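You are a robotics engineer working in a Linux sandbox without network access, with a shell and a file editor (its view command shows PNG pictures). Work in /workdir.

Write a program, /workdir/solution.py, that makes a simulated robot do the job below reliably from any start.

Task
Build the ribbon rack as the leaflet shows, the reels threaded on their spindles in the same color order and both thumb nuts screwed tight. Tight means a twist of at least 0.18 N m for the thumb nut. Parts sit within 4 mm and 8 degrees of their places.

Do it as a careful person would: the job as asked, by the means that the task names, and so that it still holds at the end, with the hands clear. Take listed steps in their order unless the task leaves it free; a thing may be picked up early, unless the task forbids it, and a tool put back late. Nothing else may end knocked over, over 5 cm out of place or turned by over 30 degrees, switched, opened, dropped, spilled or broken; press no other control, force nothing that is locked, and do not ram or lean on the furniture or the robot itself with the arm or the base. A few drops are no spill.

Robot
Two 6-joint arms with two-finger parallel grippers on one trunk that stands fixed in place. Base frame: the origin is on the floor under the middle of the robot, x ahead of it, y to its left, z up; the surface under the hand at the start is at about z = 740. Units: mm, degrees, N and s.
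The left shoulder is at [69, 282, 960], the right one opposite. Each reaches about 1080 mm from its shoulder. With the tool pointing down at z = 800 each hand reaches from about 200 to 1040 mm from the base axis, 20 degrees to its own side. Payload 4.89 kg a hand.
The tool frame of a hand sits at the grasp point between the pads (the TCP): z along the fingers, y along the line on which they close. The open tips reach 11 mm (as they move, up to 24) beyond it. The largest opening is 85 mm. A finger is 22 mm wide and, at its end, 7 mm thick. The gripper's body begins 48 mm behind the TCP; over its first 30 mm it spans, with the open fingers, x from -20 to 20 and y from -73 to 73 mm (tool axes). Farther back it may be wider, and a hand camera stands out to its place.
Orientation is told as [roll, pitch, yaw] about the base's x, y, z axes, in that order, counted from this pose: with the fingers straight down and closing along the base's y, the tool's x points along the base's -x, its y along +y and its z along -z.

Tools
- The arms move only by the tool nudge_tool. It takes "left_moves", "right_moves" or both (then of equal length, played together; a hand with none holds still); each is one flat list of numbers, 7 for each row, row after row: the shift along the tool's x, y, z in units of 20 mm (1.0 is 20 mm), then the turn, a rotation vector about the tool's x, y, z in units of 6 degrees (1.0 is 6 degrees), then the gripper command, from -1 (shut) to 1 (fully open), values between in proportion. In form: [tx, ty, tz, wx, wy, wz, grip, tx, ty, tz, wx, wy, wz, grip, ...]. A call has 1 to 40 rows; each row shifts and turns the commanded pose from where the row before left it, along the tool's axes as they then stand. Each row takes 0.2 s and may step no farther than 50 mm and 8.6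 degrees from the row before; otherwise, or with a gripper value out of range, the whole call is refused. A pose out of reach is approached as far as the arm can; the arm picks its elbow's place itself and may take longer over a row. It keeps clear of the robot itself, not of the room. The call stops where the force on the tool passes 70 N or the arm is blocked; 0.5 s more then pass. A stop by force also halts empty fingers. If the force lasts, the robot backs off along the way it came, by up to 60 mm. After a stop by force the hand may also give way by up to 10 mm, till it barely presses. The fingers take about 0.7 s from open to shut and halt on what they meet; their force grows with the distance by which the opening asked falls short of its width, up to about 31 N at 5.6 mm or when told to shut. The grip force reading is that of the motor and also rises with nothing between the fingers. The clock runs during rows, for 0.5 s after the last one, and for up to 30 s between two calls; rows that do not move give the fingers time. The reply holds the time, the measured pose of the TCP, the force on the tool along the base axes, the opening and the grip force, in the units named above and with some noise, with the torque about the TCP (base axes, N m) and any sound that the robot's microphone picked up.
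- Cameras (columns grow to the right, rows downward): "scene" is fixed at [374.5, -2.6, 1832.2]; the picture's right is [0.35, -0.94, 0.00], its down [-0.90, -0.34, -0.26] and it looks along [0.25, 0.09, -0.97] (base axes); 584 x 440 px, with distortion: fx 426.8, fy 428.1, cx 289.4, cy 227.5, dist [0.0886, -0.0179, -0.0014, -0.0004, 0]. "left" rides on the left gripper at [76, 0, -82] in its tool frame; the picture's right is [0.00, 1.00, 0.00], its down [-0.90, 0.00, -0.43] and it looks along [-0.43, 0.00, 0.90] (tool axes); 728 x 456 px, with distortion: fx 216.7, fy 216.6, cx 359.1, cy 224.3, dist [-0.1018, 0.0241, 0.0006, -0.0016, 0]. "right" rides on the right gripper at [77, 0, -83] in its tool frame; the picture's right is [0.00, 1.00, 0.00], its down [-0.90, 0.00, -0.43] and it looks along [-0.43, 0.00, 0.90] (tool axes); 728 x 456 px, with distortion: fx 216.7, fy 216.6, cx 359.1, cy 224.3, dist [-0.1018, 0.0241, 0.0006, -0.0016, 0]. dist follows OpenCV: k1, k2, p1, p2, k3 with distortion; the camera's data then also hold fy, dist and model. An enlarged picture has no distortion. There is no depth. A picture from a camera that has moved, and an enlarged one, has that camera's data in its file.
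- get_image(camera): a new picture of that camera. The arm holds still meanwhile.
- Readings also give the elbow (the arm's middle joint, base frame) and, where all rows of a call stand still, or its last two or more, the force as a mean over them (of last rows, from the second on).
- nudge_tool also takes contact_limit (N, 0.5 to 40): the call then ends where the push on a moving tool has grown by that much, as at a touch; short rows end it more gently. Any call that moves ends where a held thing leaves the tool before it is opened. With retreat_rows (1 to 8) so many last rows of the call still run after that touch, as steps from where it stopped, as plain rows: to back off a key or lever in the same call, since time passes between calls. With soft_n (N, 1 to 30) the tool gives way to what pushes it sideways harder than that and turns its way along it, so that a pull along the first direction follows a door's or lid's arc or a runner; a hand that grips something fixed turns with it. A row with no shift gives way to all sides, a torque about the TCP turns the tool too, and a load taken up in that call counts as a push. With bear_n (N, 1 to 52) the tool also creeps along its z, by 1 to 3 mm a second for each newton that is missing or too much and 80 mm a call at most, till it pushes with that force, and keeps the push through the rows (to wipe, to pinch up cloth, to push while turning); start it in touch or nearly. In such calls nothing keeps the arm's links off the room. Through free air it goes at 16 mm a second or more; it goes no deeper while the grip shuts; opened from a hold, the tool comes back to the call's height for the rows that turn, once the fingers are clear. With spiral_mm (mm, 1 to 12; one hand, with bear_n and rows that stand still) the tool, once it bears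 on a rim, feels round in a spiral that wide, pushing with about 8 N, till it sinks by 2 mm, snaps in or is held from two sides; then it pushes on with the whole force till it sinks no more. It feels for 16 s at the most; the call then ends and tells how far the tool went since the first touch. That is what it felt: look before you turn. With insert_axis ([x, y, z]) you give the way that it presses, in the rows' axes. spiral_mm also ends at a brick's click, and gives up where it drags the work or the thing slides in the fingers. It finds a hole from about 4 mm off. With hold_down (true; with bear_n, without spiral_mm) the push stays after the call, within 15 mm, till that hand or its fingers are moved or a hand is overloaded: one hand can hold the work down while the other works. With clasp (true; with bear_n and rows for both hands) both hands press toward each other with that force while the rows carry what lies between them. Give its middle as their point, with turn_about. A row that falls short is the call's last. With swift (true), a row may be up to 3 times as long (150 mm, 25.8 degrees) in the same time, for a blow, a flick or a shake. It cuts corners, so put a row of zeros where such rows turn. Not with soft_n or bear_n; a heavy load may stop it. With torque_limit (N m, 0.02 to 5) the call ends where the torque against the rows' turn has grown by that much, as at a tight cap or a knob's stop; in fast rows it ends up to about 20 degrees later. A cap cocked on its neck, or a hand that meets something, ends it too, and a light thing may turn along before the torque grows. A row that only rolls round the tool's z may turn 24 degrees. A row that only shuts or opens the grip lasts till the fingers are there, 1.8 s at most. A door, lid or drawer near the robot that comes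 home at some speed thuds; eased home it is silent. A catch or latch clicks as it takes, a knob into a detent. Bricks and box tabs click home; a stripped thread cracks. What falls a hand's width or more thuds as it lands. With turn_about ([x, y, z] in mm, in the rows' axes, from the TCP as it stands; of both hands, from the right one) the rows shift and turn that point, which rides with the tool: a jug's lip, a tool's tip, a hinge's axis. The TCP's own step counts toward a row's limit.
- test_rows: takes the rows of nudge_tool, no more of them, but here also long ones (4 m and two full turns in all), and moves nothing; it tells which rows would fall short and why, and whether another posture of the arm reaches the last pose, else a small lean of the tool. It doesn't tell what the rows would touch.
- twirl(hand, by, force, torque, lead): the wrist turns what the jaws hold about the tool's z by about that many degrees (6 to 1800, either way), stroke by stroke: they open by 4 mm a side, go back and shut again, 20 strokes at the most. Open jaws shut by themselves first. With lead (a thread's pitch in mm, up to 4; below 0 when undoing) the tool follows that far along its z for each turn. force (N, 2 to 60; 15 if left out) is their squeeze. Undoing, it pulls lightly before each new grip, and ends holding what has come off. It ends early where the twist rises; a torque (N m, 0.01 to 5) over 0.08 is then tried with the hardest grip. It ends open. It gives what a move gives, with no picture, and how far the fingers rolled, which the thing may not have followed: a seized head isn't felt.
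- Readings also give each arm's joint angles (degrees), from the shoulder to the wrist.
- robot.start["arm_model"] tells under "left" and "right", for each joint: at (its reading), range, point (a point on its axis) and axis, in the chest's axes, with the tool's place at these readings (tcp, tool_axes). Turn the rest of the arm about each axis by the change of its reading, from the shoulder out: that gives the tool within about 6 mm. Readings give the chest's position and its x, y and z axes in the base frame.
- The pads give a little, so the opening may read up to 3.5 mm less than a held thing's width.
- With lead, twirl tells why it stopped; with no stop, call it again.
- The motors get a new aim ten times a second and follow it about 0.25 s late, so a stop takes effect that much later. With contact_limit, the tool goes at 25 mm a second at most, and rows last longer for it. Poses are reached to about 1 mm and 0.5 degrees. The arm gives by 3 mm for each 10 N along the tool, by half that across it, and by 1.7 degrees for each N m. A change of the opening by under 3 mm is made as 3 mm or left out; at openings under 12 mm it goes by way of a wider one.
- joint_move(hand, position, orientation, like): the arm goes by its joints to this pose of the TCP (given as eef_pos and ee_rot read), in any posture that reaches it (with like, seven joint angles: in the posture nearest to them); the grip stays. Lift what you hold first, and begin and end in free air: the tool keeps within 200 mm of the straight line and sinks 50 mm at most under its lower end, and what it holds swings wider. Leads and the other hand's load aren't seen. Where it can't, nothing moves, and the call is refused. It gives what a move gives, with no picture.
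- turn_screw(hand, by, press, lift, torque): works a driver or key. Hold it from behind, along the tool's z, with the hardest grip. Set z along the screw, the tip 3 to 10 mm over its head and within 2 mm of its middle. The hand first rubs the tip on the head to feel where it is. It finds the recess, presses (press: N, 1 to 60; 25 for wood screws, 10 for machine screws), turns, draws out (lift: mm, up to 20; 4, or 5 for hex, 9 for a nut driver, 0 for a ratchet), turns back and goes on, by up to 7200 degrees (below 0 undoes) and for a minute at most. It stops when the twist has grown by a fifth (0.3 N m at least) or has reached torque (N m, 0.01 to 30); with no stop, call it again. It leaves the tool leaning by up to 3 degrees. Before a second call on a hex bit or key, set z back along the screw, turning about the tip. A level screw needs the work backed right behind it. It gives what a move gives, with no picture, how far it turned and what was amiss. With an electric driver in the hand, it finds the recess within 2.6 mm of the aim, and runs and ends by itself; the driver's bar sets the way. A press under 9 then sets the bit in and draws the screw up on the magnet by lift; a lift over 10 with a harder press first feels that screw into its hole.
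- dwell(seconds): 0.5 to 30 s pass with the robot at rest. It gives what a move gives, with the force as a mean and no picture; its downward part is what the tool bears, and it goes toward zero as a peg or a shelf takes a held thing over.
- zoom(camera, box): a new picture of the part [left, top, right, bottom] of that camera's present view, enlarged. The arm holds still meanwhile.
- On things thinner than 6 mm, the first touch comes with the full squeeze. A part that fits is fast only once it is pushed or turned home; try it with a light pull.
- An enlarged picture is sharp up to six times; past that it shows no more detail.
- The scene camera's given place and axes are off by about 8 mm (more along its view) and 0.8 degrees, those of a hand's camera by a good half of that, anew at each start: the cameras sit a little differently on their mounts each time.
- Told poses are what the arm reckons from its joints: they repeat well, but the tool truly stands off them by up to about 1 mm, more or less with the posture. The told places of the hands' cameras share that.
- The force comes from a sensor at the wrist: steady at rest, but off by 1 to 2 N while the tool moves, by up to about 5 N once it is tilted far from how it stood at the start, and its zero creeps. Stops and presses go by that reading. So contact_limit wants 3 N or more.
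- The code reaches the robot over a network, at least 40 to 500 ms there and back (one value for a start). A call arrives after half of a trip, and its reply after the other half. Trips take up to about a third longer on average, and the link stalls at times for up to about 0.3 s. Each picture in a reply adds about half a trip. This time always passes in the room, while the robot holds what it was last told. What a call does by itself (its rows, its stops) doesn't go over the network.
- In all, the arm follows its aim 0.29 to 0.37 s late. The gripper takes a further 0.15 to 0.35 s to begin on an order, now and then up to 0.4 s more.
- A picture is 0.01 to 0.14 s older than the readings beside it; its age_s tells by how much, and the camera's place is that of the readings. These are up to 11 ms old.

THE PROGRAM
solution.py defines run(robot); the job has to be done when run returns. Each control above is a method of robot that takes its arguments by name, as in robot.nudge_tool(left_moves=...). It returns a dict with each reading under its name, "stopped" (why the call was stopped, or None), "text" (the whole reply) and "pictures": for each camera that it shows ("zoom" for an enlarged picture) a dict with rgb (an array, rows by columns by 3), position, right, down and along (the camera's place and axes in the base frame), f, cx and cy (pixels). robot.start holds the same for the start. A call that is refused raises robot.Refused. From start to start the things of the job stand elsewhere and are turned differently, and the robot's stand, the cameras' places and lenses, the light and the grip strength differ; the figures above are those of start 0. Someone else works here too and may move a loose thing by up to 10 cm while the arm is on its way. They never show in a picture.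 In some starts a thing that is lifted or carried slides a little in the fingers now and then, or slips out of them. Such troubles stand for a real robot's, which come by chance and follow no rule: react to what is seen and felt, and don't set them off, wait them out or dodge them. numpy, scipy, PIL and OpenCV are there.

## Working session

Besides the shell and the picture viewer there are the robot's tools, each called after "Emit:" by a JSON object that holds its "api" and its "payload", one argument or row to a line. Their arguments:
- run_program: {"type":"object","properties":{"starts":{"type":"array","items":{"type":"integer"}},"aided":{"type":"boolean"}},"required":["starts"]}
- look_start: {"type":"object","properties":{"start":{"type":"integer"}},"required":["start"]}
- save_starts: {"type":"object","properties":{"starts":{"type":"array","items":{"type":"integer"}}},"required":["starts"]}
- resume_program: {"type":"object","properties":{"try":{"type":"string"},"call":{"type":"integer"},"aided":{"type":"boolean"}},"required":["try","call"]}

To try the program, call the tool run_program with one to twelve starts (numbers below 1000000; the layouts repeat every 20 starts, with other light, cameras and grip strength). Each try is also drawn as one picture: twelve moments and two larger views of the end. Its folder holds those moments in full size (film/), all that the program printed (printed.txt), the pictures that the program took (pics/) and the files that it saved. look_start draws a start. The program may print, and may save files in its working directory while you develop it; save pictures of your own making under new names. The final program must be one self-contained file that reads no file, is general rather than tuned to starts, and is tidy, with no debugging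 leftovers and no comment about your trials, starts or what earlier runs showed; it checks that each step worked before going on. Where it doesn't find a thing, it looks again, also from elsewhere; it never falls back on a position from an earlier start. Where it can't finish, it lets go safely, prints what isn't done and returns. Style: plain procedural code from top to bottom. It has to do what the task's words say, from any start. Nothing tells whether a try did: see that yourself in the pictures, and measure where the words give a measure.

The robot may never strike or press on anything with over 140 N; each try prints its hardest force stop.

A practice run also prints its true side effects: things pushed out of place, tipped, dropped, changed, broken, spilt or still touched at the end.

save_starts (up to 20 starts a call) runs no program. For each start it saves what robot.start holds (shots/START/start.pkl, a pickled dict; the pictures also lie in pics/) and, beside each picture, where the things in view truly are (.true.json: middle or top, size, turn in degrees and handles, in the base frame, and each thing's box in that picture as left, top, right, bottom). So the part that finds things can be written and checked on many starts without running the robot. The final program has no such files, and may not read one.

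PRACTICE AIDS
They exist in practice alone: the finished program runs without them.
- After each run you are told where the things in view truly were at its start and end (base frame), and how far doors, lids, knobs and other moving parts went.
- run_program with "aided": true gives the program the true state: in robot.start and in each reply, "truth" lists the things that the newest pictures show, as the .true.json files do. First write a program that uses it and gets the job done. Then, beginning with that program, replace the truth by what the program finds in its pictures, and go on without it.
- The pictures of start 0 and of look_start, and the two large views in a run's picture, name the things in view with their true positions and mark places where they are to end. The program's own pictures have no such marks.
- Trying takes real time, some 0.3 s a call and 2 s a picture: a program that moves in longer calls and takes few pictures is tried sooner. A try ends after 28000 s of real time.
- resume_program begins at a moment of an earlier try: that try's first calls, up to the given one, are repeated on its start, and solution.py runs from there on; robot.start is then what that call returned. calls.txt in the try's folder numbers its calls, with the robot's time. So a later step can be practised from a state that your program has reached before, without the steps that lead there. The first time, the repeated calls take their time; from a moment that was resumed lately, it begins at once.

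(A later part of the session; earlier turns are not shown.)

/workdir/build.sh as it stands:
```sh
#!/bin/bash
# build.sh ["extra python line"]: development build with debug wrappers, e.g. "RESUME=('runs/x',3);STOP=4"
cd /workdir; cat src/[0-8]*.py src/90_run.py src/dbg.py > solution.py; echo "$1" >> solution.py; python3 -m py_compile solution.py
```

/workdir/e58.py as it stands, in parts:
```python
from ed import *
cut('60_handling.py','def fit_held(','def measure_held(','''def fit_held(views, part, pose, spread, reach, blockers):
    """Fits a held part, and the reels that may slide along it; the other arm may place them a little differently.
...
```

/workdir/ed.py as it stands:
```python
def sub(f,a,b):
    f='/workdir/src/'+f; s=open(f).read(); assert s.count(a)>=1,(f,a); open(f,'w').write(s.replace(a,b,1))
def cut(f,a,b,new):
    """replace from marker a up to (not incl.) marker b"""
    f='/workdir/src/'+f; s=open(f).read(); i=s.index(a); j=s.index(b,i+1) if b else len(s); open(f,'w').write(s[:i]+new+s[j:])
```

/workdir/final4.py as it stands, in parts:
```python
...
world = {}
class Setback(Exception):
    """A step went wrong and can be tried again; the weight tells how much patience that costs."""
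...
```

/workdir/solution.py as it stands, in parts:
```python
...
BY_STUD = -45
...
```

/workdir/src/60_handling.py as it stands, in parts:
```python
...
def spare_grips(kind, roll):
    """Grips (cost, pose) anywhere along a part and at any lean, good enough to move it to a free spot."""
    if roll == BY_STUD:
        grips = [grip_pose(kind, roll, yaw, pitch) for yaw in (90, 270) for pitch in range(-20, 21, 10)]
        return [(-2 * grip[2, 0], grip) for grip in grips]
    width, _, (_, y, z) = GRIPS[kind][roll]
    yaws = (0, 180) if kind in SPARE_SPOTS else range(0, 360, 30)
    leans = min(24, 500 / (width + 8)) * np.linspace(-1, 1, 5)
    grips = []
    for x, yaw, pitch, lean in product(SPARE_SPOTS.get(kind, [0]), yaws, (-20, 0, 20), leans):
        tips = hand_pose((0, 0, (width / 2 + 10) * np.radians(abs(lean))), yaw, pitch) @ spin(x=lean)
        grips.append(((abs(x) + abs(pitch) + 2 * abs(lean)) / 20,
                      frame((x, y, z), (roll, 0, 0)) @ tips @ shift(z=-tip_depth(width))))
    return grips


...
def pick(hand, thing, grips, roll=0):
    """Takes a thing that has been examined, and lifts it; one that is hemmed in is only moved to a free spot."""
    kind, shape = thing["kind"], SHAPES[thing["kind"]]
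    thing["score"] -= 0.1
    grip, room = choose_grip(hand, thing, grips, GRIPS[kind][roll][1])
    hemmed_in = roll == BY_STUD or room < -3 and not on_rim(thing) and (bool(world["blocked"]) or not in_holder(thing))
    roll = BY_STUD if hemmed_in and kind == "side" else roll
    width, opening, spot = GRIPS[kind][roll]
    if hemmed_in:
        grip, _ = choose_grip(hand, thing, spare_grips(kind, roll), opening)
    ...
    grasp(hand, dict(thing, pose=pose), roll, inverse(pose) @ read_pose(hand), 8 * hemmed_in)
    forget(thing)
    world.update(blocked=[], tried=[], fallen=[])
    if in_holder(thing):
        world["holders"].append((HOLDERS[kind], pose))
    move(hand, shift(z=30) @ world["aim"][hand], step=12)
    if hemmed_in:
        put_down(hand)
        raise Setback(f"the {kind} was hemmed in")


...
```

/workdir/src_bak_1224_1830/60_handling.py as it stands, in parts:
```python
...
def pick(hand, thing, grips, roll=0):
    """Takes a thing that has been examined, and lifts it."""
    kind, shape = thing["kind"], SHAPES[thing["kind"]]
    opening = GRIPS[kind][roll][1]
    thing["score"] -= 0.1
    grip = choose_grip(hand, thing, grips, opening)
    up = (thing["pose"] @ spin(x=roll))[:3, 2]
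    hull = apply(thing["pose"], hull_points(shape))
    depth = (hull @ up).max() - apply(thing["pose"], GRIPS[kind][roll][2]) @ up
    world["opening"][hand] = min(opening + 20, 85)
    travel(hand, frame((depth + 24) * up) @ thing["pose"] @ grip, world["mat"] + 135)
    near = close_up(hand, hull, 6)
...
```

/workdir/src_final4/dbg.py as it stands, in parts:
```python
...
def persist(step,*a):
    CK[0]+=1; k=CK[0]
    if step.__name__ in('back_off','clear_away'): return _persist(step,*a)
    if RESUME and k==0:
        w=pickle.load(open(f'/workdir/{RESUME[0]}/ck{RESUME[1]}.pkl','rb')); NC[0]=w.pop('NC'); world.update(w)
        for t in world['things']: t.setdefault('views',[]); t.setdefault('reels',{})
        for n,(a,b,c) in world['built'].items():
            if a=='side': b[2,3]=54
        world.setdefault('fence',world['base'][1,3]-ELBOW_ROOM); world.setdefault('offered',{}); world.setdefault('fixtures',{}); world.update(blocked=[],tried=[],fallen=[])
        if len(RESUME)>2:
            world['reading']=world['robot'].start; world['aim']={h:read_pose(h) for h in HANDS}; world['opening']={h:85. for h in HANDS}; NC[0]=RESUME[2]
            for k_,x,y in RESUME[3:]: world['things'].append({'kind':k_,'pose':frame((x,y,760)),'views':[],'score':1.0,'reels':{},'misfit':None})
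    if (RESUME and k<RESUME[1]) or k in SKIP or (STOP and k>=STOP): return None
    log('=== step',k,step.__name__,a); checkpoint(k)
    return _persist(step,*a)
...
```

Emit:
{"api": "run_program", "payload": {
  "starts": [123,132,133,134,135,136,137,138],
  "aided": true
}}

```text
start 123: the program ran to its end; ended at 795 s after 197 calls; force stops 0; side effects: none; picture: runs/072_start123/film.png
truly, at the start (base frame, mm): rack base middle [785.0, -100.0, 759.0], turned -90.0 degrees; slotted side middle [825.0, 55.0, 793.0], turned -90.0 degrees; keeper strip middle [563.0, 237.0, 748.0], turned 8.0 degrees; slotted side middle [825.0, 115.0, 793.0], turned -90.0 degrees; keeper strip middle [720.0, 94.0, 756.0], turned -154.0 degrees; spindle middle [815.0, 236.0, 765.0], turned 90.0 degrees; ribbon reel middle [973.0, -363.0, 751.0], turned -146.0 degrees; ribbon reel middle [616.0, -70.0, 759.0], turned -24.0 degrees; ribbon reel middle [749.0, -371.0, 759.0], turned 31.0 degrees; ribbon reel middle [871.0, -251.0, 759.0], turned 104.0 degrees; spindle middle [815.0, 286.0, 765.0], turned 90.0 degrees; ribbon reel middle [574.0, -407.0, 757.0], turned -71.0 degrees; ribbon reel middle [670.0, -523.0, 759.0], turned 122.0 degrees; ribbon reel middle [746.0, -244.0, 759.0], turned 12.0 degrees; ribbon reel middle [799.0, -540.0, 757.0], turned 101.0 degrees; guide hoop middle [635.0, 85.0, 774.0], turned -90.0 degrees
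truly, at the end (base frame, mm): rack base middle [785.0, -100.0, 759.0], turned -90.0 degrees; slotted side middle [799.0, -169.0, 797.0], turned -90.0 degrees; keeper strip middle [563.0, 237.0, 748.0], turned 8.0 degrees; slotted side middle [798.0, -31.0, 797.0], turned 90.0 degrees; keeper strip middle [720.0, 94.0, 756.0], turned -154.0 degrees; spindle middle [815.0, 236.0, 765.0], turned 90.0 degrees; ribbon reel middle [973.0, -363.0, 751.0], turned -146.0 degrees; ribbon reel middle [616.0, -70.0, 759.0], turned -24.0 degrees; ribbon reel middle [749.0, -371.0, 759.0], turned 31.0 degrees; ribbon reel middle [871.0, -251.0, 759.0], turned 104.0 degrees; spindle middle [815.0, 286.0, 765.0], turned 90.0 degrees; ribbon reel middle [574.0, -407.0, 757.0], turned -71.0 degrees; ribbon reel middle [670.0, -523.0, 759.0], turned 122.0 degrees; ribbon reel middle [746.0, -244.0, 759.0], turned 12.0 degrees; ribbon reel middle [799.0, -540.0, 757.0], turned 101.0 degrees; guide hoop middle [635.0, 85.0, 774.0], turned -90.0 degrees
The ribbon rack is built.

start 132: the program ran to its end; ended at 619 s after 172 calls; force stops 0; side effects: none; picture: runs/072_start132/film.png
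truly, at the start (base frame, mm): rack base middle [685.0, 50.0, 759.0], turned -90.0 degrees; slotted side middle [725.0, 205.0, 793.0], turned -90.0 degrees; keeper strip middle [479.0, 362.0, 752.0], turned 16.0 degrees; slotted side middle [725.0, 265.0, 793.0], turned -90.0 degrees; keeper strip middle [498.0, 201.0, 756.0], turned -167.0 degrees; spindle middle [715.0, 386.0, 765.0], turned 90.0 degrees; ribbon reel middle [821.0, -227.0, 758.0], turned -102.0 degrees; ribbon reel middle [492.0, -50.0, 759.0], turned -125.0 degrees; ribbon reel middle [595.0, -384.0, 758.0], turned -159.0 degrees; ribbon reel middle [729.0, -107.0, 759.0], turned -177.0 degrees; spindle middle [715.0, 436.0, 765.0], turned 90.0 degrees; ribbon reel middle [510.0, -216.0, 759.0], turned 26.0 degrees; ribbon reel middle [749.0, -353.0, 759.0], turned -139.0 degrees; ribbon reel middle [650.0, -102.0, 759.0], turned 170.0 degrees; ribbon reel middle [661.0, -246.0, 759.0], turned 75.0 degrees; guide hoop middle [535.0, 235.0, 774.0], turned -90.0 degrees
truly, at the end (base frame, mm): rack base middle [682.0, 49.0, 759.0], turned -92.0 degrees; slotted side middle [694.0, -20.0, 797.0], turned -92.0 degrees; keeper strip middle [479.0, 362.0, 752.0], turned 16.0 degrees; slotted side middle [698.0, 117.0, 797.0], turned 88.0 degrees; keeper strip middle [498.0, 201.0, 756.0], turned -167.0 degrees; spindle middle [715.0, 386.0, 765.0], turned 90.0 degrees; ribbon reel middle [821.0, -227.0, 758.0], turned -102.0 degrees; ribbon reel middle [492.0, -50.0, 759.0], turned -125.0 degrees; ribbon reel middle [595.0, -384.0, 758.0], turned -159.0 degrees; ribbon reel middle [729.0, -107.0, 759.0], turned -177.0 degrees; spindle middle [715.0, 436.0, 765.0], turned 90.0 degrees; ribbon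 reel middle [510.0, -216.0, 759.0], turned 26.0 degrees; ribbon reel middle [749.0, -353.0, 759.0], turned -139.0 degrees; ribbon reel middle [650.0, -102.0, 759.0], turned 170.0 degrees; ribbon reel middle [661.0, -246.0, 759.0], turned 75.0 degrees; guide hoop middle [535.0, 235.0, 774.0], turned -90.0 degrees
The ribbon rack is built.

start 133: the program ran to its end; ended at 654 s after 178 calls; force stops 0; side effects: none; picture: runs/072_start133/film.png
truly, at the start (base frame, mm): rack base middle [735.0, 50.0, 759.0], turned -90.0 degrees; slotted side middle [775.0, 205.0, 793.0], turned -90.0 degrees; keeper strip middle [542.0, 288.0, 756.0], turned -175.0 degrees; slotted side middle [775.0, 265.0, 793.0], turned -90.0 degrees; keeper strip middle [535.0, 478.0, 752.0], turned 9.0 degrees; spindle middle [765.0, 386.0, 765.0], turned 90.0 degrees; ribbon reel middle [881.0, -231.0, 756.0], turned 106.0 degrees; ribbon reel middle [710.0, -352.0, 759.0], turned -19.0 degrees; ribbon reel middle [694.0, -231.0, 759.0], turned -33.0 degrees; ribbon reel middle [785.0, -151.0, 759.0], turned 87.0 degrees; spindle middle [765.0, 436.0, 765.0], turned 90.0 degrees; ribbon reel middle [524.0, -126.0, 757.0], turned -93.0 degrees; ribbon reel middle [816.0, -350.0, 759.0], turned -79.0 degrees; ribbon reel middle [681.0, -125.0, 759.0], turned 33.0 degrees; ribbon reel middle [582.0, -322.0, 759.0], turned -34.0 degrees; guide hoop middle [585.0, 235.0, 774.0], turned -90.0 degrees
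truly, at the end (base frame, mm): rack base middle [735.0, 50.0, 759.0], turned -90.0 degrees; slotted side middle [749.0, -19.0, 797.0], turned -90.0 degrees; keeper strip middle [542.0, 288.0, 756.0], turned -175.0 degrees; slotted side middle [748.0, 119.0, 797.0], turned -90.0 degrees; keeper strip middle [535.0, 478.0, 752.0], turned 9.0 degrees; spindle middle [765.0, 386.0, 765.0], turned 90.0 degrees; ribbon reel middle [881.0, -231.0, 756.0], turned 106.0 degrees; ribbon reel middle [710.0, -352.0, 759.0], turned -19.0 degrees; ribbon reel middle [694.0, -231.0, 759.0], turned -33.0 degrees; ribbon reel middle [785.0, -151.0, 759.0], turned 87.0 degrees; spindle middle [765.0, 436.0, 765.0], turned 90.0 degrees; ribbon reel middle [524.0, -126.0, 757.0], turned -93.0 degrees; ribbon reel middle [816.0, -350.0, 759.0], turned -79.0 degrees; ribbon reel middle [681.0, -125.0, 759.0], turned 33.0 degrees; ribbon reel middle [582.0, -322.0, 759.0], turned -34.0 degrees; guide hoop middle [585.0, 235.0, 774.0], turned -90.0 degrees
The ribbon rack is built.

start 134: the program ran to its end; ended at 480 s after 158 calls; force stops 0; side effects: none; picture: runs/072_start134/film.png
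truly, at the start (base frame, mm): rack base middle [685.0, -50.0, 759.0], turned -90.0 degrees; slotted side middle [725.0, 105.0, 793.0], turned -90.0 degrees; keeper strip middle [497.0, 292.0, 756.0], turned -177.0 degrees; slotted side middle [725.0, 165.0, 793.0], turned -90.0 degrees; keeper strip middle [588.0, 214.0, 756.0], turned -16.0 degrees; spindle middle [715.0, 286.0, 765.0], turned 90.0 degrees; ribbon reel middle [723.0, -319.0, 759.0], turned 140.0 degrees; ribbon reel middle [620.0, -311.0, 759.0], turned 61.0 degrees; ribbon reel middle [663.0, -472.0, 759.0], turned -4.0 degrees; ribbon reel middle [750.0, -230.0, 759.0], turned -90.0 degrees; spindle middle [715.0, 336.0, 765.0], turned 90.0 degrees; ribbon reel middle [532.0, -364.0, 759.0], turned -76.0 degrees; ribbon reel middle [777.0, -434.0, 759.0], turned -176.0 degrees; ribbon reel middle [481.0, 22.0, 758.0], turned 49.0 degrees; ribbon reel middle [608.0, -401.0, 759.0], turned -179.0 degrees; guide hoop middle [535.0, 135.0, 774.0], turned -90.0 degrees
truly, at the end (base frame, mm): rack base middle [685.0, -50.0, 759.0], turned -90.0 degrees; slotted side middle [698.0, -118.0, 797.0], turned -90.0 degrees; keeper strip middle [497.0, 292.0, 756.0], turned -177.0 degrees; slotted side middle [699.0, 20.0, 797.0], turned -90.0 degrees; keeper strip middle [588.0, 214.0, 756.0], turned -16.0 degrees; spindle middle [715.0, 286.0, 765.0], turned 90.0 degrees; ribbon reel middle [723.0, -319.0, 759.0], turned 140.0 degrees; ribbon reel middle [620.0, -311.0, 759.0], turned 61.0 degrees; ribbon reel middle [663.0, -472.0, 759.0], turned -4.0 degrees; ribbon reel middle [750.0, -230.0, 759.0], turned -90.0 degrees; spindle middle [715.0, 336.0, 765.0], turned 90.0 degrees; ribbon reel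 middle [532.0, -364.0, 759.0], turned -76.0 degrees; ribbon reel middle [777.0, -434.0, 759.0], turned -176.0 degrees; ribbon reel middle [481.0, 22.0, 758.0], turned 49.0 degrees; ribbon reel middle [608.0, -401.0, 759.0], turned -179.0 degrees; guide hoop middle [535.0, 135.0, 774.0], turned -90.0 degrees
The ribbon rack is built.

start 135: the program ran to its end; ended at 483 s after 165 calls; force stops 0; side effects: none; picture: runs/072_start135/film.png
truly, at the start (base frame, mm): rack base middle [685.0, 50.0, 759.0], turned -90.0 degrees; slotted side middle [725.0, 205.0, 793.0], turned -90.0 degrees; keeper strip middle [586.0, 252.0, 756.0], turned -21.0 degrees; slotted side middle [725.0, 265.0, 793.0], turned -90.0 degrees; keeper strip middle [518.0, 458.0, 756.0], turned 35.0 degrees; spindle middle [715.0, 386.0, 765.0], turned 90.0 degrees; ribbon reel middle [941.0, -221.0, 751.0], turned 129.0 degrees; ribbon reel middle [519.0, -117.0, 759.0], turned 50.0 degrees; ribbon reel middle [645.0, -256.0, 759.0], turned -2.0 degrees; ribbon reel middle [750.0, -95.0, 759.0], turned -76.0 degrees; spindle middle [715.0, 436.0, 765.0], turned 90.0 degrees; ribbon reel middle [550.0, -220.0, 759.0], turned -90.0 degrees; ribbon reel middle [712.0, -353.0, 759.0], turned 140.0 degrees; ribbon reel middle [474.0, 105.0, 757.0], turned -103.0 degrees; ribbon reel middle [567.0, -310.0, 759.0], turned 71.0 degrees; guide hoop middle [535.0, 235.0, 774.0], turned -90.0 degrees
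truly, at the end (base frame, mm): rack base middle [685.0, 50.0, 759.0], turned -90.0 degrees; slotted side middle [698.0, -19.0, 797.0], turned 90.0 degrees; keeper strip middle [586.0, 252.0, 756.0], turned -21.0 degrees; slotted side middle [699.0, 119.0, 797.0], turned -90.0 degrees; keeper strip middle [518.0, 458.0, 756.0], turned 35.0 degrees; spindle middle [715.0, 386.0, 765.0], turned 90.0 degrees; ribbon reel middle [941.0, -221.0, 751.0], turned 129.0 degrees; ribbon reel middle [519.0, -117.0, 759.0], turned 50.0 degrees; ribbon reel middle [645.0, -256.0, 759.0], turned -2.0 degrees; ribbon reel middle [750.0, -95.0, 759.0], turned -76.0 degrees; spindle middle [715.0, 436.0, 765.0], turned 90.0 degrees; ribbon reel middle [550.0, -220.0, 759.0], turned -90.0 degrees; ribbon reel middle [712.0, -353.0, 759.0], turned 140.0 degrees; ribbon reel middle [474.0, 105.0, 757.0], turned -103.0 degrees; ribbon reel middle [567.0, -310.0, 759.0], turned 71.0 degrees; guide hoop middle [535.0, 235.0, 774.0], turned -90.0 degrees
The ribbon rack is built.

start 136: the program ran to its end; ended at 468 s after 151 calls; force stops 0; side effects: none; picture: runs/072_start136/film.png
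truly, at the start (base frame, mm): rack base middle [635.0, 0.0, 759.0], turned -90.0 degrees; slotted side middle [675.0, 155.0, 793.0], turned -90.0 degrees; keeper strip middle [449.0, 349.0, 756.0], turned -160.0 degrees; slotted side middle [675.0, 215.0, 793.0], turned -90.0 degrees; keeper strip middle [520.0, 317.0, 756.0], turned -176.0 degrees; spindle middle [665.0, 336.0, 765.0], turned 90.0 degrees; ribbon reel middle [784.0, -285.0, 756.0], turned -5.0 degrees; ribbon reel middle [471.0, -191.0, 759.0], turned 154.0 degrees; ribbon reel middle [644.0, -420.0, 759.0], turned -44.0 degrees; ribbon reel middle [700.0, -180.0, 759.0], turned -90.0 degrees; spindle middle [665.0, 386.0, 765.0], turned 90.0 degrees; ribbon reel middle [600.0, -276.0, 759.0], turned 117.0 degrees; ribbon reel middle [755.0, -409.0, 759.0], turned -79.0 degrees; ribbon reel middle [492.0, -108.0, 759.0], turned -98.0 degrees; ribbon reel middle [528.0, -364.0, 759.0], turned 95.0 degrees; guide hoop middle [485.0, 185.0, 774.0], turned -90.0 degrees
truly, at the end (base frame, mm): rack base middle [635.0, 0.0, 759.0], turned -90.0 degrees; slotted side middle [649.0, -69.0, 797.0], turned -90.0 degrees; keeper strip middle [449.0, 349.0, 756.0], turned -160.0 degrees; slotted side middle [648.0, 69.0, 797.0], turned -90.0 degrees; keeper strip middle [520.0, 317.0, 756.0], turned -176.0 degrees; spindle middle [665.0, 336.0, 765.0], turned 90.0 degrees; ribbon reel middle [784.0, -285.0, 756.0], turned -5.0 degrees; ribbon reel middle [471.0, -191.0, 759.0], turned 154.0 degrees; ribbon reel middle [644.0, -420.0, 759.0], turned -44.0 degrees; ribbon reel middle [700.0, -180.0, 759.0], turned -90.0 degrees; spindle middle [665.0, 386.0, 765.0], turned 90.0 degrees; ribbon reel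 middle [600.0, -276.0, 759.0], turned 117.0 degrees; ribbon reel middle [755.0, -409.0, 759.0], turned -79.0 degrees; ribbon reel middle [492.0, -108.0, 759.0], turned -98.0 degrees; ribbon reel middle [528.0, -364.0, 759.0], turned 95.0 degrees; guide hoop middle [485.0, 185.0, 774.0], turned -90.0 degrees
The ribbon rack is built.

start 137: the program ran to its end; ended at 487 s after 134 calls; force stops 0; side effects: none; picture: runs/072_start137/film.png
truly, at the start (base frame, mm): rack base middle [685.0, 50.0, 759.0], turned -90.0 degrees; slotted side middle [725.0, 205.0, 793.0], turned -90.0 degrees; keeper strip middle [502.0, 479.0, 752.0], turned 28.0 degrees; slotted side middle [725.0, 265.0, 793.0], turned -90.0 degrees; keeper strip middle [696.0, 331.0, 756.0], turned 102.0 degrees; spindle middle [715.0, 386.0, 765.0], turned 90.0 degrees; ribbon reel middle [822.0, -220.0, 758.0], turned 34.0 degrees; ribbon reel middle [545.0, 97.0, 759.0], turned -170.0 degrees; ribbon reel middle [635.0, -346.0, 759.0], turned -180.0 degrees; ribbon reel middle [750.0, -130.0, 759.0], turned -90.0 degrees; spindle middle [715.0, 436.0, 765.0], turned 90.0 degrees; ribbon reel middle [550.0, -220.0, 759.0], turned -90.0 degrees; ribbon reel middle [726.0, -289.0, 759.0], turned -176.0 degrees; ribbon reel middle [539.0, -307.0, 759.0], turned 155.0 degrees; ribbon reel middle [644.0, -185.0, 759.0], turned 81.0 degrees; guide hoop middle [535.0, 235.0, 774.0], turned -90.0 degrees
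truly, at the end (base frame, mm): rack base middle [685.0, 50.0, 759.0], turned -90.0 degrees; slotted side middle [699.0, -19.0, 797.0], turned -90.0 degrees; keeper strip middle [502.0, 479.0, 752.0], turned 28.0 degrees; slotted side middle [699.0, 119.0, 797.0], turned -90.0 degrees; keeper strip middle [696.0, 331.0, 756.0], turned 102.0 degrees; spindle middle [715.0, 386.0, 765.0], turned 90.0 degrees; ribbon reel middle [822.0, -220.0, 758.0], turned 34.0 degrees; ribbon reel middle [545.0, 97.0, 759.0], turned -170.0 degrees; ribbon reel middle [635.0, -346.0, 759.0], turned -180.0 degrees; ribbon reel middle [750.0, -130.0, 759.0], turned -90.0 degrees; spindle middle [715.0, 436.0, 765.0], turned 90.0 degrees; ribbon reel middle [550.0, -220.0, 759.0], turned -90.0 degrees; ribbon reel middle [726.0, -289.0, 759.0], turned -176.0 degrees; ribbon reel middle [539.0, -307.0, 759.0], turned 155.0 degrees; ribbon reel middle [644.0, -185.0, 759.0], turned 81.0 degrees; guide hoop middle [535.0, 235.0, 774.0], turned -90.0 degrees
The ribbon rack is built.

start 138: the program ran to its end; ended at 550 s after 163 calls; force stops 0; side effects: none; picture: runs/072_start138/film.png
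truly, at the start (base frame, mm): rack base middle [585.0, 50.0, 759.0], turned -90.0 degrees; slotted side middle [625.0, 205.0, 793.0], turned -90.0 degrees; keeper strip middle [415.0, 431.0, 756.0], turned 128.0 degrees; slotted side middle [625.0, 265.0, 793.0], turned -90.0 degrees; keeper strip middle [574.0, 470.0, 756.0], turned 90.0 degrees; spindle middle [615.0, 386.0, 765.0], turned 90.0 degrees; ribbon reel middle [678.0, -224.0, 759.0], turned 12.0 degrees; ribbon reel middle [375.0, -11.0, 757.0], turned -144.0 degrees; ribbon reel middle [576.0, -208.0, 759.0], turned 92.0 degrees; ribbon reel middle [651.0, -103.0, 759.0], turned 151.0 degrees; spindle middle [615.0, 436.0, 765.0], turned 90.0 degrees; ribbon reel middle [425.0, -180.0, 759.0], turned 4.0 degrees; ribbon reel middle [462.0, -370.0, 759.0], turned 147.0 degrees; ribbon reel middle [550.0, -130.0, 759.0], turned -90.0 degrees; ribbon reel middle [680.0, -361.0, 759.0], turned -159.0 degrees; guide hoop middle [435.0, 235.0, 774.0], turned -90.0 degrees
truly, at the end (base frame, mm): rack base middle [585.0, 50.0, 759.0], turned -90.0 degrees; slotted side middle [598.0, -19.0, 797.0], turned -90.0 degrees; keeper strip middle [415.0, 431.0, 756.0], turned 128.0 degrees; slotted side middle [599.0, 119.0, 797.0], turned -90.0 degrees; keeper strip middle [574.0, 470.0, 756.0], turned 90.0 degrees; spindle middle [615.0, 386.0, 765.0], turned 90.0 degrees; ribbon reel middle [678.0, -224.0, 759.0], turned 12.0 degrees; ribbon reel middle [375.0, -11.0, 757.0], turned -144.0 degrees; ribbon reel middle [576.0, -208.0, 759.0], turned 92.0 degrees; ribbon reel middle [651.0, -103.0, 759.0], turned 151.0 degrees; spindle middle [615.0, 436.0, 765.0], turned 90.0 degrees; ribbon reel middle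 [425.0, -180.0, 759.0], turned 4.0 degrees; ribbon reel middle [462.0, -370.0, 759.0], turned 147.0 degrees; ribbon reel middle [550.0, -130.0, 759.0], turned -90.0 degrees; ribbon reel middle [680.0, -361.0, 759.0], turned -159.0 degrees; guide hoop middle [435.0, 235.0, 774.0], turned -90.0 degrees
The ribbon rack is built.
```

```bash
cd /workdir; for r in runs/072_*; do echo == $r $(grep "real time" $r/log.txt); grep -h "SETBACK\|choose_grip 10 \|put_down\|examine\|left the tool\|hand_over" $r/log.txt | cut -c1-190 | grep -v "not seen in its"; done | head -130
```

```text
== runs/072_start123 [197 795s] real time 1479.7934329509735
[50 181s] examine right side@825,55,820 t0 0.72 -> ('side@824,57,820 t0 0.85', 0.93, 'TE', '[-0.8  1.8  0.9]')
[58 228s] SETBACK the side slipped out of the right hand
[77 263s] examine right side@833,-48,821 t0 1.00 -> None
[82 328s] examine right side@798,-165,823 t1 1.00 -> None
[86 389s] examine right side@816,-9,842 t0 0.76 -> ('side@816,-9,842 t0 0.85', 0.95, 'TE', '[-0.5  1.5  0.7]')
[116 474s] examine left side@824,116,820 t0 0.68 -> ('side@825,116,820 t0 0.90', 0.93, 'TE', '[-0.4  1.1  0.6]')
[124 510s] SETBACK the side slipped out of the left hand
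[144 542s] examine right side@820,-82,820 t0 1.00 -> None
[149 608s] examine right side@797,-33,818 t0 1.00 -> None
[153 674s] examine right side@834,-157,803 t69 0.67 -> ('side@834,-156,803 t69 0.80', 0.92, 'TE', '[-1.   1.7  0.3]')
[173 751s] hand_over left
== runs/072_start132 [172 619s] real time 1407.6071598529816
[46 135s] examine left side@725,265,820 t0 0.73 -> ('side@725,266,820 t0 0.91', 0.93, 'TE', '[0.4 0.9 0.1]')
[54 170s] SETBACK the side slipped out of the left hand
[70 190s] examine left side@729,212,820 t0 1.00 -> ('side@726,206,820 t0 0.90', 0.93, 'TE', '[0.6 0.8 0. ]')
[96 261s] examine left side@700,-18,828 t0 1.00 -> None
[110 466s] examine left side@730,331,755 t90 0.64 -> ('side@728,329,755 t107 0.84', 0.9, 'TE', '[ 1.   0.1 -0.1]')
[120 497s] SETBACK the side slipped out of the left hand
[128 510s] examine left side@722,325,755 t107 1.00 -> ('side@743,323,757 t106 0.78', 0.91, 'TE', '[ 0.9  0.7 -0.3]')
[150 565s] hand_over right
== runs/072_start133 [178 654s] real time 1352.6053268909454
[46 146s] examine left side@775,206,819 t0 0.78 -> ('side@774,206,819 t0 0.92', 0.94, 'TE', '[-0.7  0.4 -0.2]')
[54 194s] SETBACK the side slipped out of the left hand
[70 216s] examine left side@792,51,820 t1 1.00 -> ('side@791,59,841 t0 0.90', 0.97, 'TE', '[-0.6  1.  -0.4]')
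[100 285s] examine left side@747,-18,822 t1 1.00 -> None
[104 351s] examine left side@774,266,819 t0 0.68 -> ('side@775,266,819 t0 0.87', 0.95, 'TE', '[-0.4  1.  -0.1]')
[112 389s] SETBACK the side slipped out of the left hand
[129 411s] examine left side@783,158,819 t0 1.00 -> None
[134 477s] examine left side@747,117,815 t2 1.00 -> None
[138 543s] examine left side@793,118,783 t79 0.71 -> ('side@793,118,783 t79 0.80', 0.91, 'TE', '[-0.1  0.1 -0.7]')
[158 617s] hand_over right
== runs/072_start134 [158 479s] real time 1129.0257539749146
[46 134s] examine left side@726,105,821 t0 0.77 -> ('side@726,105,820 t0 0.91', 0.93, 'TE', '[1.5 0.4 0.8]')
[53 177s] SETBACK the side slipped out of the left hand
[62 191s] examine left side@727,106,821 t0 1.00 -> ('side@725,105,820 t0 0.91', 0.94, 'TE', '[ 1.5 -0.   1. ]')
[88 264s] examine left side@725,165,821 t1 0.76 -> ('side@726,165,820 t0 0.92', 0.95, 'TE', '[1.4 0.4 0.7]')
[96 289s] SETBACK the side slipped out of the left hand
[113 309s] examine left side@698,16,820 t3 1.00 -> None
[117 374s] examine left side@732,86,820 t0 1.00 -> ('side@727,70,770 t91 0.81', 0.89, 'TE', '[1.4 0.2 0.5]')
[138 447s] hand_over right
== runs/072_start135 [165 483s] real time 992.1670773029327
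[46 134s] examine left side@725,204,820 t0 0.69 -> ('side@726,206,820 t0 0.91', 0.93, 'TE', '[0.6 1.5 0.9]')
[54 180s] SETBACK the side slipped out of the left hand
[71 198s] examine left side@743,50,821 t0 1.00 -> None
[76 268s] examine right side@701,-18,825 t4 1.00 -> ('side@708,-14,778 t90 0.92', 0.93, 'TE', '[-0.1  1.   0.1]')
[99 342s] hand_over left
[118 369s] examine left side@725,265,820 t0 0.65 -> ('side@725,266,820 t0 0.90', 0.92, 'TE', '[0.2 1.3 0.9]')
[126 403s] SETBACK the side slipped out of the left hand
[142 423s] examine left side@725,266,821 t0 1.00 -> ('side@721,267,820 t0 0.90', 0.93, 'TE', '[0.3 1.5 0.6]')
== runs/072_start136 [151 468s] real time 1048.6619021892548
[46 140s] examine left side@676,156,820 t0 0.72 -> ('side@675,155,820 t0 0.91', 0.94, 'TE', '[-0.4 -0.2  0.3]')
[54 185s] SETBACK the side slipped out of the left hand
[70 207s] examine left side@674,155,820 t0 1.00 -> ('side@673,155,820 t0 0.90', 0.93, 'TE', '[-0.  -0.5  0.4]')
[100 290s] examine right side@648,-66,817 t2 1.00 -> None
[105 362s] examine left side@674,216,820 t0 0.63 -> ('side@675,215,820 t0 0.90', 0.93, 'TE', '[-0.2 -0.1  0.1]')
[113 395s] SETBACK the side slipped out of the left hand
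[129 416s] examine left side@676,215,820 t1 1.00 -> ('side@679,215,820 t0 0.92', 0.95, 'TE', '[-0.2 -0.2  0.5]')
== runs/072_start137 [134 487s] real time 1189.551838874817
[46 142s] examine left side@725,205,820 t0 0.72 -> ('side@725,206,820 t0 0.86', 0.94, 'TE', '[0.4 0.3 0.4]')
[74 223s] examine left side@726,265,820 t0 0.66 -> ('side@726,265,820 t0 0.91', 0.94, 'TE', '[0.5 0.6 0.4]')
[82 261s] SETBACK the side slipped out of the left hand
[99 283s] examine left side@740,76,820 t0 1.00 -> None
[104 348s] examine left side@699,120,820 t1 1.00 -> None
[108 414s] examine left side@736,141,842 t0 0.76 -> ('side@736,141,842 t0 0.92', 0.96, 'TE', '[0.3 0.6 0.4]')
== runs/072_start138 [163 550s] real time 1136.057848930359
[48 157s] examine left side@625,204,820 t0 0.74 -> ('side@625,205,820 t0 0.84', 0.92, 'TE', '[0.4 0.2 0.9]')
[56 206s] SETBACK the side slipped out of the left hand
[72 230s] examine left side@631,153,821 t1 1.00 -> ('side@625,125,783 t80 0.74', 0.87, 'TE', '[0.2 0.5 0.1]')
[91 300s] hand_over right
[109 332s] examine right side@598,-16,818 t3 1.00 -> None
[114 405s] examine left side@626,264,820 t0 0.72 -> ('side@625,265,820 t0 0.90', 0.93, 'TE', '[0.2 0.2 0.8]')
[122 442s] SETBACK the side slipped out of the left hand
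[138 467s] examine left side@643,51,821 t0 1.00 -> ('side@644,57,842 t0 0.85', 0.94, 'TE', '[0.5 0.6 0.8]')
```

```bash
cd /workdir && python3 - <<'EOF'
from ed import sub
sub('dbg.py',"""'reels':{},'misfit':None})""","""'reels':{},'misfit':None}); world['fallen']=[np.array((x,y,790.))]""")
EOF
./build.sh "MAXSET=6;LIMIT=130;STOP=2;RESUME=('runs/069_start132',1,54,('side',724,225))"
```

```text
(no output)
```

Emit:
{"api": "resume_program", "payload": {
  "try": "runs/069_start132",
  "call": 54,
  "aided": true
}}

```text
start 132: the program ran to its end; ended at 310 s after 49 calls; force stops 0; side effects: none; picture: runs/073_start132/film.png
truly, at the start (base frame, mm): rack base middle [685.0, 50.0, 759.0], turned -90.0 degrees; slotted side middle [725.0, 205.0, 793.0], turned -90.0 degrees; keeper strip middle [479.0, 362.0, 752.0], turned 16.0 degrees; slotted side middle [725.0, 265.0, 793.0], turned -90.0 degrees; keeper strip middle [498.0, 201.0, 756.0], turned -167.0 degrees; spindle middle [715.0, 386.0, 765.0], turned 90.0 degrees; ribbon reel middle [821.0, -227.0, 758.0], turned -102.0 degrees; ribbon reel middle [492.0, -50.0, 759.0], turned -125.0 degrees; ribbon reel middle [595.0, -384.0, 758.0], turned -159.0 degrees; ribbon reel middle [729.0, -107.0, 759.0], turned -177.0 degrees; spindle middle [715.0, 436.0, 765.0], turned 90.0 degrees; ribbon reel middle [510.0, -216.0, 759.0], turned 26.0 degrees; ribbon reel middle [749.0, -353.0, 759.0], turned -139.0 degrees; ribbon reel middle [650.0, -102.0, 759.0], turned 170.0 degrees; ribbon reel middle [661.0, -246.0, 759.0], turned 75.0 degrees; guide hoop middle [535.0, 235.0, 774.0], turned -90.0 degrees
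truly, at the end (base frame, mm): rack base middle [685.0, 50.0, 759.0], turned -90.0 degrees; slotted side middle [699.0, -19.0, 797.0], turned 90.0 degrees; keeper strip middle [479.0, 362.0, 752.0], turned 16.0 degrees; slotted side middle [724.0, 265.0, 793.0], turned -90.0 degrees; keeper strip middle [498.0, 201.0, 756.0], turned -167.0 degrees; spindle middle [715.0, 386.0, 765.0], turned 90.0 degrees; ribbon reel middle [821.0, -227.0, 758.0], turned -102.0 degrees; ribbon reel middle [492.0, -50.0, 759.0], turned -125.0 degrees; ribbon reel middle [595.0, -384.0, 758.0], turned -159.0 degrees; ribbon reel middle [729.0, -107.0, 759.0], turned -177.0 degrees; spindle middle [715.0, 436.0, 765.0], turned 90.0 degrees; ribbon reel middle [510.0, -216.0, 759.0], turned 26.0 degrees; ribbon reel middle [749.0, -353.0, 759.0], turned -139.0 degrees; ribbon reel middle [650.0, -102.0, 759.0], turned 170.0 degrees; ribbon reel middle [661.0, -246.0, 759.0], turned 75.0 degrees; guide hoop middle [535.0, 235.0, 774.0], turned -90.0 degrees
The ribbon rack is built.
```

```bash
cd /workdir && cut -c1-230 runs/073_start132/log.txt | head -60; ./build.sh "MAXSET=6;LIMIT=200;STOP=3;RESUME=('runs/069_start123',2,125,('side',829,-20))"
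```

```text
[54 188s] === step 1 fit_side ('right',)
[54 188s] landed right side False
[58 193s] examine left side@724,225,760 t0 1.00 -> ('side@723,249,812 t41 0.71', 0.88, 'TE', '[0.3 0.6 0.3]')
[58 193s] choose_grip 28 [  0.    14.36  28.86   0.    68.88 166.3 ] room 8
[58 193s] choose_grip 10 [  0.    19.25  21.88 -50.54  50.54  79.33] room 8
[62 217s]   call nudge_tool left {'contact_limit': 6} [723.0, 248.4, 841.6] F [0.8, 1.0, 0.2] M [-0.13, 0.09, 0.02] gap 22.0 | 
[66 233s]   call nudge_tool left {'contact_limit': 5} [591.0, 369.5, 841.7] F [2.7, -0.2, 1.4] M [0.07, 0.09, -0.09] gap 5.5 | stopped in row 30 (left hand): touch; the commanded pose now lies on the row's line, as far along as th
[68 236s] put_down left
[68 236s] SETBACK the side was hemmed in
[71 240s] landed right side False
[73 245s] find_base [685.52  50.67 769.61   0.     0.     0.14] 1.0
[77 251s] examine left side@576,361,819 t0 1.00 -> ('side@575,361,820 t0 0.95', 0.98, 'TE', '[0.3 0.7 0.1]')
[77 251s] choose_grip 14 [  0.    -0.    -7.46   0.    -0.   180.  ] room 8
[81 269s]   call nudge_tool left {'contact_limit': 6} [574.7, 360.2, 811.6] F [0.4, -0.6, 1.4] M [0.1, 0.06, 0.0] gap 29.9 | 
[83 273s] pick left side@575,361,820 t0 0.85 [575.14 360.69 819.57  -0.34  -0.32 120.02] gap 15.9 share 0.98
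[85 279s] find_base [685.53  50.79 769.65   0.     0.     0.17] 0.99
[86 279s] measure_held left side [   0.35    0.73    8.26   -0.14   -1.02 -179.71] 0.94 TE [-0.   0.6  0.6]
[89 284s] measure_held left side [   0.52    0.43    8.44   -0.39   -0.94 -179.78] 0.88 TE [0.4 0.7 0.1]
[91 286s] measure_held left side [   0.39    0.47    8.33   -0.41   -0.92 -179.8 ] 0.88 TE [0.4 0.3 0. ]
[93 289s] measure_held left side [   0.15    0.3     8.47   -0.38   -0.88 -179.8 ] 0.87 TE [ 0.6  0.4 -0.2]
[95 292s] measure_held left side [   0.55    0.19    8.19   -0.36   -0.85 -179.81] 0.87 TE [ 0.5  0.1 -0.4]
[95 292s] line_up left err [ 0.27  0.29 -0.55] [-0.15 -0.07 -0.27]
[95 292s] line_up
[96 297s]   call nudge_tool left {'contact_limit': 5.0} [699.3, -18.2, 815.8] F [0.5, 0.8, 1.1] M [-0.1, 0.12, 0.01] gap 15.9 | stopped in row 19 (left hand): touch; the commanded pose now lies on the row's line, as far along as t
[96 297s] lower high 0.35
[102 306s] sight_part side [ 0.6   0.09 -0.1   0.22 -0.26 -0.33] 0.99 TE [0.9 1.  0.1]
[103 310s] real time 148.1474997997284
```

Emit:
{"api": "resume_program", "payload": {
  "try": "runs/069_start123",
  "call": 125,
  "aided": true
}}

```text
start 123: the program ran to its end; ended at 603 s after 57 calls; force stops 0; side effects: none; picture: runs/074_start123/film.png
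truly, at the start (base frame, mm): rack base middle [785.0, -100.0, 759.0], turned -90.0 degrees; slotted side middle [825.0, 55.0, 793.0], turned -90.0 degrees; keeper strip middle [563.0, 237.0, 748.0], turned 8.0 degrees; slotted side middle [825.0, 115.0, 793.0], turned -90.0 degrees; keeper strip middle [720.0, 94.0, 756.0], turned -154.0 degrees; spindle middle [815.0, 236.0, 765.0], turned 90.0 degrees; ribbon reel middle [973.0, -363.0, 751.0], turned -146.0 degrees; ribbon reel middle [616.0, -70.0, 759.0], turned -24.0 degrees; ribbon reel middle [749.0, -371.0, 759.0], turned 31.0 degrees; ribbon reel middle [871.0, -251.0, 759.0], turned 104.0 degrees; spindle middle [815.0, 286.0, 765.0], turned 90.0 degrees; ribbon reel middle [574.0, -407.0, 757.0], turned -71.0 degrees; ribbon reel middle [670.0, -523.0, 759.0], turned 122.0 degrees; ribbon reel middle [746.0, -244.0, 759.0], turned 12.0 degrees; ribbon reel middle [799.0, -540.0, 757.0], turned 101.0 degrees; guide hoop middle [635.0, 85.0, 774.0], turned -90.0 degrees
truly, at the end (base frame, mm): rack base middle [785.0, -100.0, 759.0], turned -90.0 degrees; slotted side middle [799.0, -31.0, 797.0], turned -90.0 degrees; keeper strip middle [563.0, 237.0, 748.0], turned 8.0 degrees; slotted side middle [798.0, -169.0, 797.0], turned -90.0 degrees; keeper strip middle [720.0, 94.0, 756.0], turned -154.0 degrees; spindle middle [815.0, 236.0, 765.0], turned 90.0 degrees; ribbon reel middle [973.0, -363.0, 751.0], turned -146.0 degrees; ribbon reel middle [616.0, -70.0, 759.0], turned -24.0 degrees; ribbon reel middle [749.0, -371.0, 759.0], turned 31.0 degrees; ribbon reel middle [871.0, -251.0, 759.0], turned 104.0 degrees; spindle middle [815.0, 286.0, 765.0], turned 90.0 degrees; ribbon reel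 middle [574.0, -407.0, 757.0], turned -71.0 degrees; ribbon reel middle [670.0, -523.0, 759.0], turned 122.0 degrees; ribbon reel middle [746.0, -244.0, 759.0], turned 12.0 degrees; ribbon reel middle [799.0, -540.0, 757.0], turned 101.0 degrees; guide hoop middle [635.0, 85.0, 774.0], turned -90.0 degrees
The ribbon rack is built.
```

```bash
cd /workdir && cut -c1-230 runs/074_start123/log.txt | head -60
```

```text
[125 379s] === step 2 fit_side ('left',)
[125 379s] landed left side False
[127 389s] LAG right 2.7 [893.31 -66.02 882.34  27.6   -0.54  20.97] [893.2  -66.5  879.7   27.49  -0.31  20.62]
[128 391s] LAG right 2.7 [893.31 -66.02 882.34  27.6   -0.54  20.97] [893.2  -66.6  879.7   27.5   -0.29  20.72]
[133 396s] examine right side@829,-20,760 t0 1.00 -> None
[137 461s] examine right side@829,-22,794 t63 0.60 -> ('side@829,-22,794 t57 0.76', 0.89, 'TE', '[-1.2  1.7  0.9]')
[137 461s] choose_grip 28 [ -0.    14.36  28.86 -45.    -0.     0.  ] room 8
[137 461s] choose_grip 10 [  0.    19.25  21.88 -50.54  50.54  79.33] room 8
[141 500s]   call nudge_tool right {'contact_limit': 6} [828.7, -30.7, 822.5] F [-0.4, -0.2, 0.4] M [0.01, -0.03, 0.01] gap 22.3 | 
[145 516s]   call nudge_tool right {'contact_limit': 5} [806.7, -414.0, 842.8] F [-0.4, -2.8, 2.1] M [0.33, 0.08, 0.23] gap 5.5 | stopped in row 30 (right hand): touch; the commanded pose now lies on the row's line, as far along a
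[147 519s] put_down right
[147 519s] SETBACK the side was hemmed in
[150 524s] landed left side False
[153 535s] find_base [784.4  -98.84 770.5    0.     0.    -0.44] 1.0
[157 542s] examine right side@814,-428,821 t0 1.00 -> ('side@816,-430,820 t0 0.92', 0.98, 'TE', '[-0.6  1.8  0.7]')
[157 542s] choose_grip 14 [-0.    0.   -7.46  0.   -0.    0.  ] room 8
[161 559s]   call nudge_tool right {'contact_limit': 6} [816.3, -430.2, 812.8] F [-0.2, 0.2, 1.1] M [-0.05, -0.01, -0.01] gap 29.9 | 
[163 562s] pick right side@816,-430,820 t0 0.82 [ 816.34 -430.18  820.23   -0.18   -0.07   30.25] gap 15.9 share 0.94
[166 572s] find_base [784.5  -98.1  770.64   0.     0.     0.15] 0.96
[167 572s] measure_held right side [ 0.2   1.23  7.83 -0.45  0.13  0.12] 0.94 TE [0.1 1.6 1.1]
[170 578s] measure_held right side [ 0.13  1.19  7.99 -0.42  0.    0.15] 0.88 TE [-0.5  1.8  1.1]
[172 580s] measure_held right side [ 0.11  0.96  7.94 -0.41  0.31  0.18] 0.89 TE [-0.2  1.3  0.4]
[172 580s] line_up right err [-0.05  0.35  0.21] [0.09 0.   0.03]
[172 580s] line_up
[173 586s]   call nudge_tool right {'contact_limit': 5.0} [797.9, -30.2, 816.8] F [-0.8, -0.7, 3.9] M [-0.09, 0.05, 0.08] gap 15.9 | 
[173 586s] lower high 0.11
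[176 592s] LAG right 2.8 [847.14  14.57 916.17   4.08  -1.88   0.33] [844.5   15.3  916.5    4.21  -1.78   0.57]
[177 594s] LAG right 2.7 [847.14  14.57 916.17   4.08  -1.88   0.33] [844.6   15.2  916.7    4.21  -1.78   0.57]
[181 598s] sight_part side [-0.12 -0.18  0.63 -0.25  0.05 -0.36] 0.96 TE [-1.3  1.6  1.8]
[182 603s] real time 372.77160906791687
```

```bash
cd /workdir && python3 - <<'EOF'
from ed import sub
sub('60_handling.py','''    if roll == BY_STUD:
        grips = [''','''    if roll == BY_STUD:
        # The camera is best kept over the side's top, where it stays high when the side is stood up.
        grips = [''')
sub('60_handling.py','''"""Takes a thing that has been examined, and lifts it; one that is hemmed in is only moved to a free spot."""''',
'''"""Takes a thing that has been examined, and lifts it.

    One that is hemmed in, or a side that leans, is only moved to a free spot."""''')
sub('60_handling.py','''raise Setback(f"the {kind} was hemmed in")''','''raise Setback(f"the {kind} had to be moved to a free spot first")''')
EOF
cat src/[0-8]*.py src/90_run.py > solution.py && python3 -m py_compile solution.py && awk 'length>120' solution.py | wc -l; python3 -m pyflakes solution.py 2>&1 | head; grep -n "open(\|truth\|pickle\|log(" solution.py | grep -v "np.log"; diff final4.py solution.py; cp solution.py final5.py; rm -rf src_final5; cp -r src src_final5
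```

```text
0
python3.13: No module named pyflakes
229,230c229,231
< # its width, the opening that goes round it, and where the fingertips go.
< GRIPS = {"side": {0: (16, 30, (0, 0, -32)), -90: (72, 83, (48, -6, -36))},
---
> # its width, the opening that goes round it, and where the fingertips go. A leaning side is taken by its stud.
> BY_STUD = -45
> GRIPS = {"side": {0: (16, 30, (0, 0, -32)), BY_STUD: (6, 22, (0, -3, 11.5)), -90: (72, 83, (48, -6, -36))},
238,239c239
< SPARE_SPOTS = {"side": (-48, -20, 20, 48), "keeper": range(-48, 49, 16), "hoop": range(-30, 31, 15),
<                "spindle": (-45, -27, 0, 27, 45)}
---
> SPARE_SPOTS = {"keeper": range(-48, 49, 16), "hoop": range(-30, 31, 15), "spindle": (-45, -27, 0, 27, 45)}
249c249,250
<     "side": [(np.eye(4), 72, 1.5, HALF_ROUND), (shift(0, -36, -8) @ spin(x=90), 16, 1.5, ALL_ROUND)],
---
>     "side": [(np.eye(4), 72, 1.5, HALF_ROUND), (shift(0, -36, -8) @ spin(x=90), 16, 1.5, ALL_ROUND),
>              *((spin(x=lean), height, 9, ALL_ROUND) for lean, height in ((25, 70), (45, 59), (63, 42)))],
1243a1245,1247
>     # A grip that failed beside the base may have shifted it.
>     if world["retrying"] and left_free:
>         find_base("left")
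1299a1304,1307
>     if roll == BY_STUD:
>         # The camera is best kept over the side's top, where it stays high when the side is stood up.
>         grips = [grip_pose(kind, roll, yaw, pitch) for yaw in (90, 270) for pitch in range(-20, 21, 10)]
>         return [(-2 * grip[2, 0], grip) for grip in grips]
1345c1353,1355
<     """Takes a thing that has been examined, and lifts it; one that is hemmed in is only moved to a free spot."""
---
>     """Takes a thing that has been examined, and lifts it.
> 
>     One that is hemmed in, or a side that leans, is only moved to a free spot."""
1347d1356
<     width, opening, spot = GRIPS[kind][roll]
1349,1350c1358,1361
<     grip, room = choose_grip(hand, thing, grips, opening)
<     hemmed_in = room < -3 and not on_rim(thing) and (bool(world["blocked"]) or not in_holder(thing))
---
>     grip, room = choose_grip(hand, thing, grips, GRIPS[kind][roll][1])
>     hemmed_in = roll == BY_STUD or room < -3 and not on_rim(thing) and (bool(world["blocked"]) or not in_holder(thing))
>     roll = BY_STUD if hemmed_in and kind == "side" else roll
>     width, opening, spot = GRIPS[kind][roll]
1386c1397
<         raise Setback(f"the {kind} was hemmed in")
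---
>         raise Setback(f"the {kind} had to be moved to a free spot first")
1523c1534,1536
<     attitude = hand_pose((0, 0, 0), 0, 40) @ part["grip"] if on_rim(part) else spin(x=-part["roll"])
---
>     attitude = np.eye(4) if part["roll"] == BY_STUD else spin(x=-part["roll"])
>     if on_rim(part):
>         attitude = hand_pose((0, 0, 0), 0, 40) @ part["grip"]
1614c1627
<         if thing["pose"][2, 1] < -0.7:
---
>         if thing["pose"][2, 1] < -0.3:
1927c1940,1941
<                 if part and (on_rim(part) or part["setbacks"] == 2 and part["kind"] != "spindle"):
---
>                 if part and (on_rim(part) or part["roll"] == BY_STUD
>                              or part["setbacks"] == 2 and part["kind"] != "spindle"):
```

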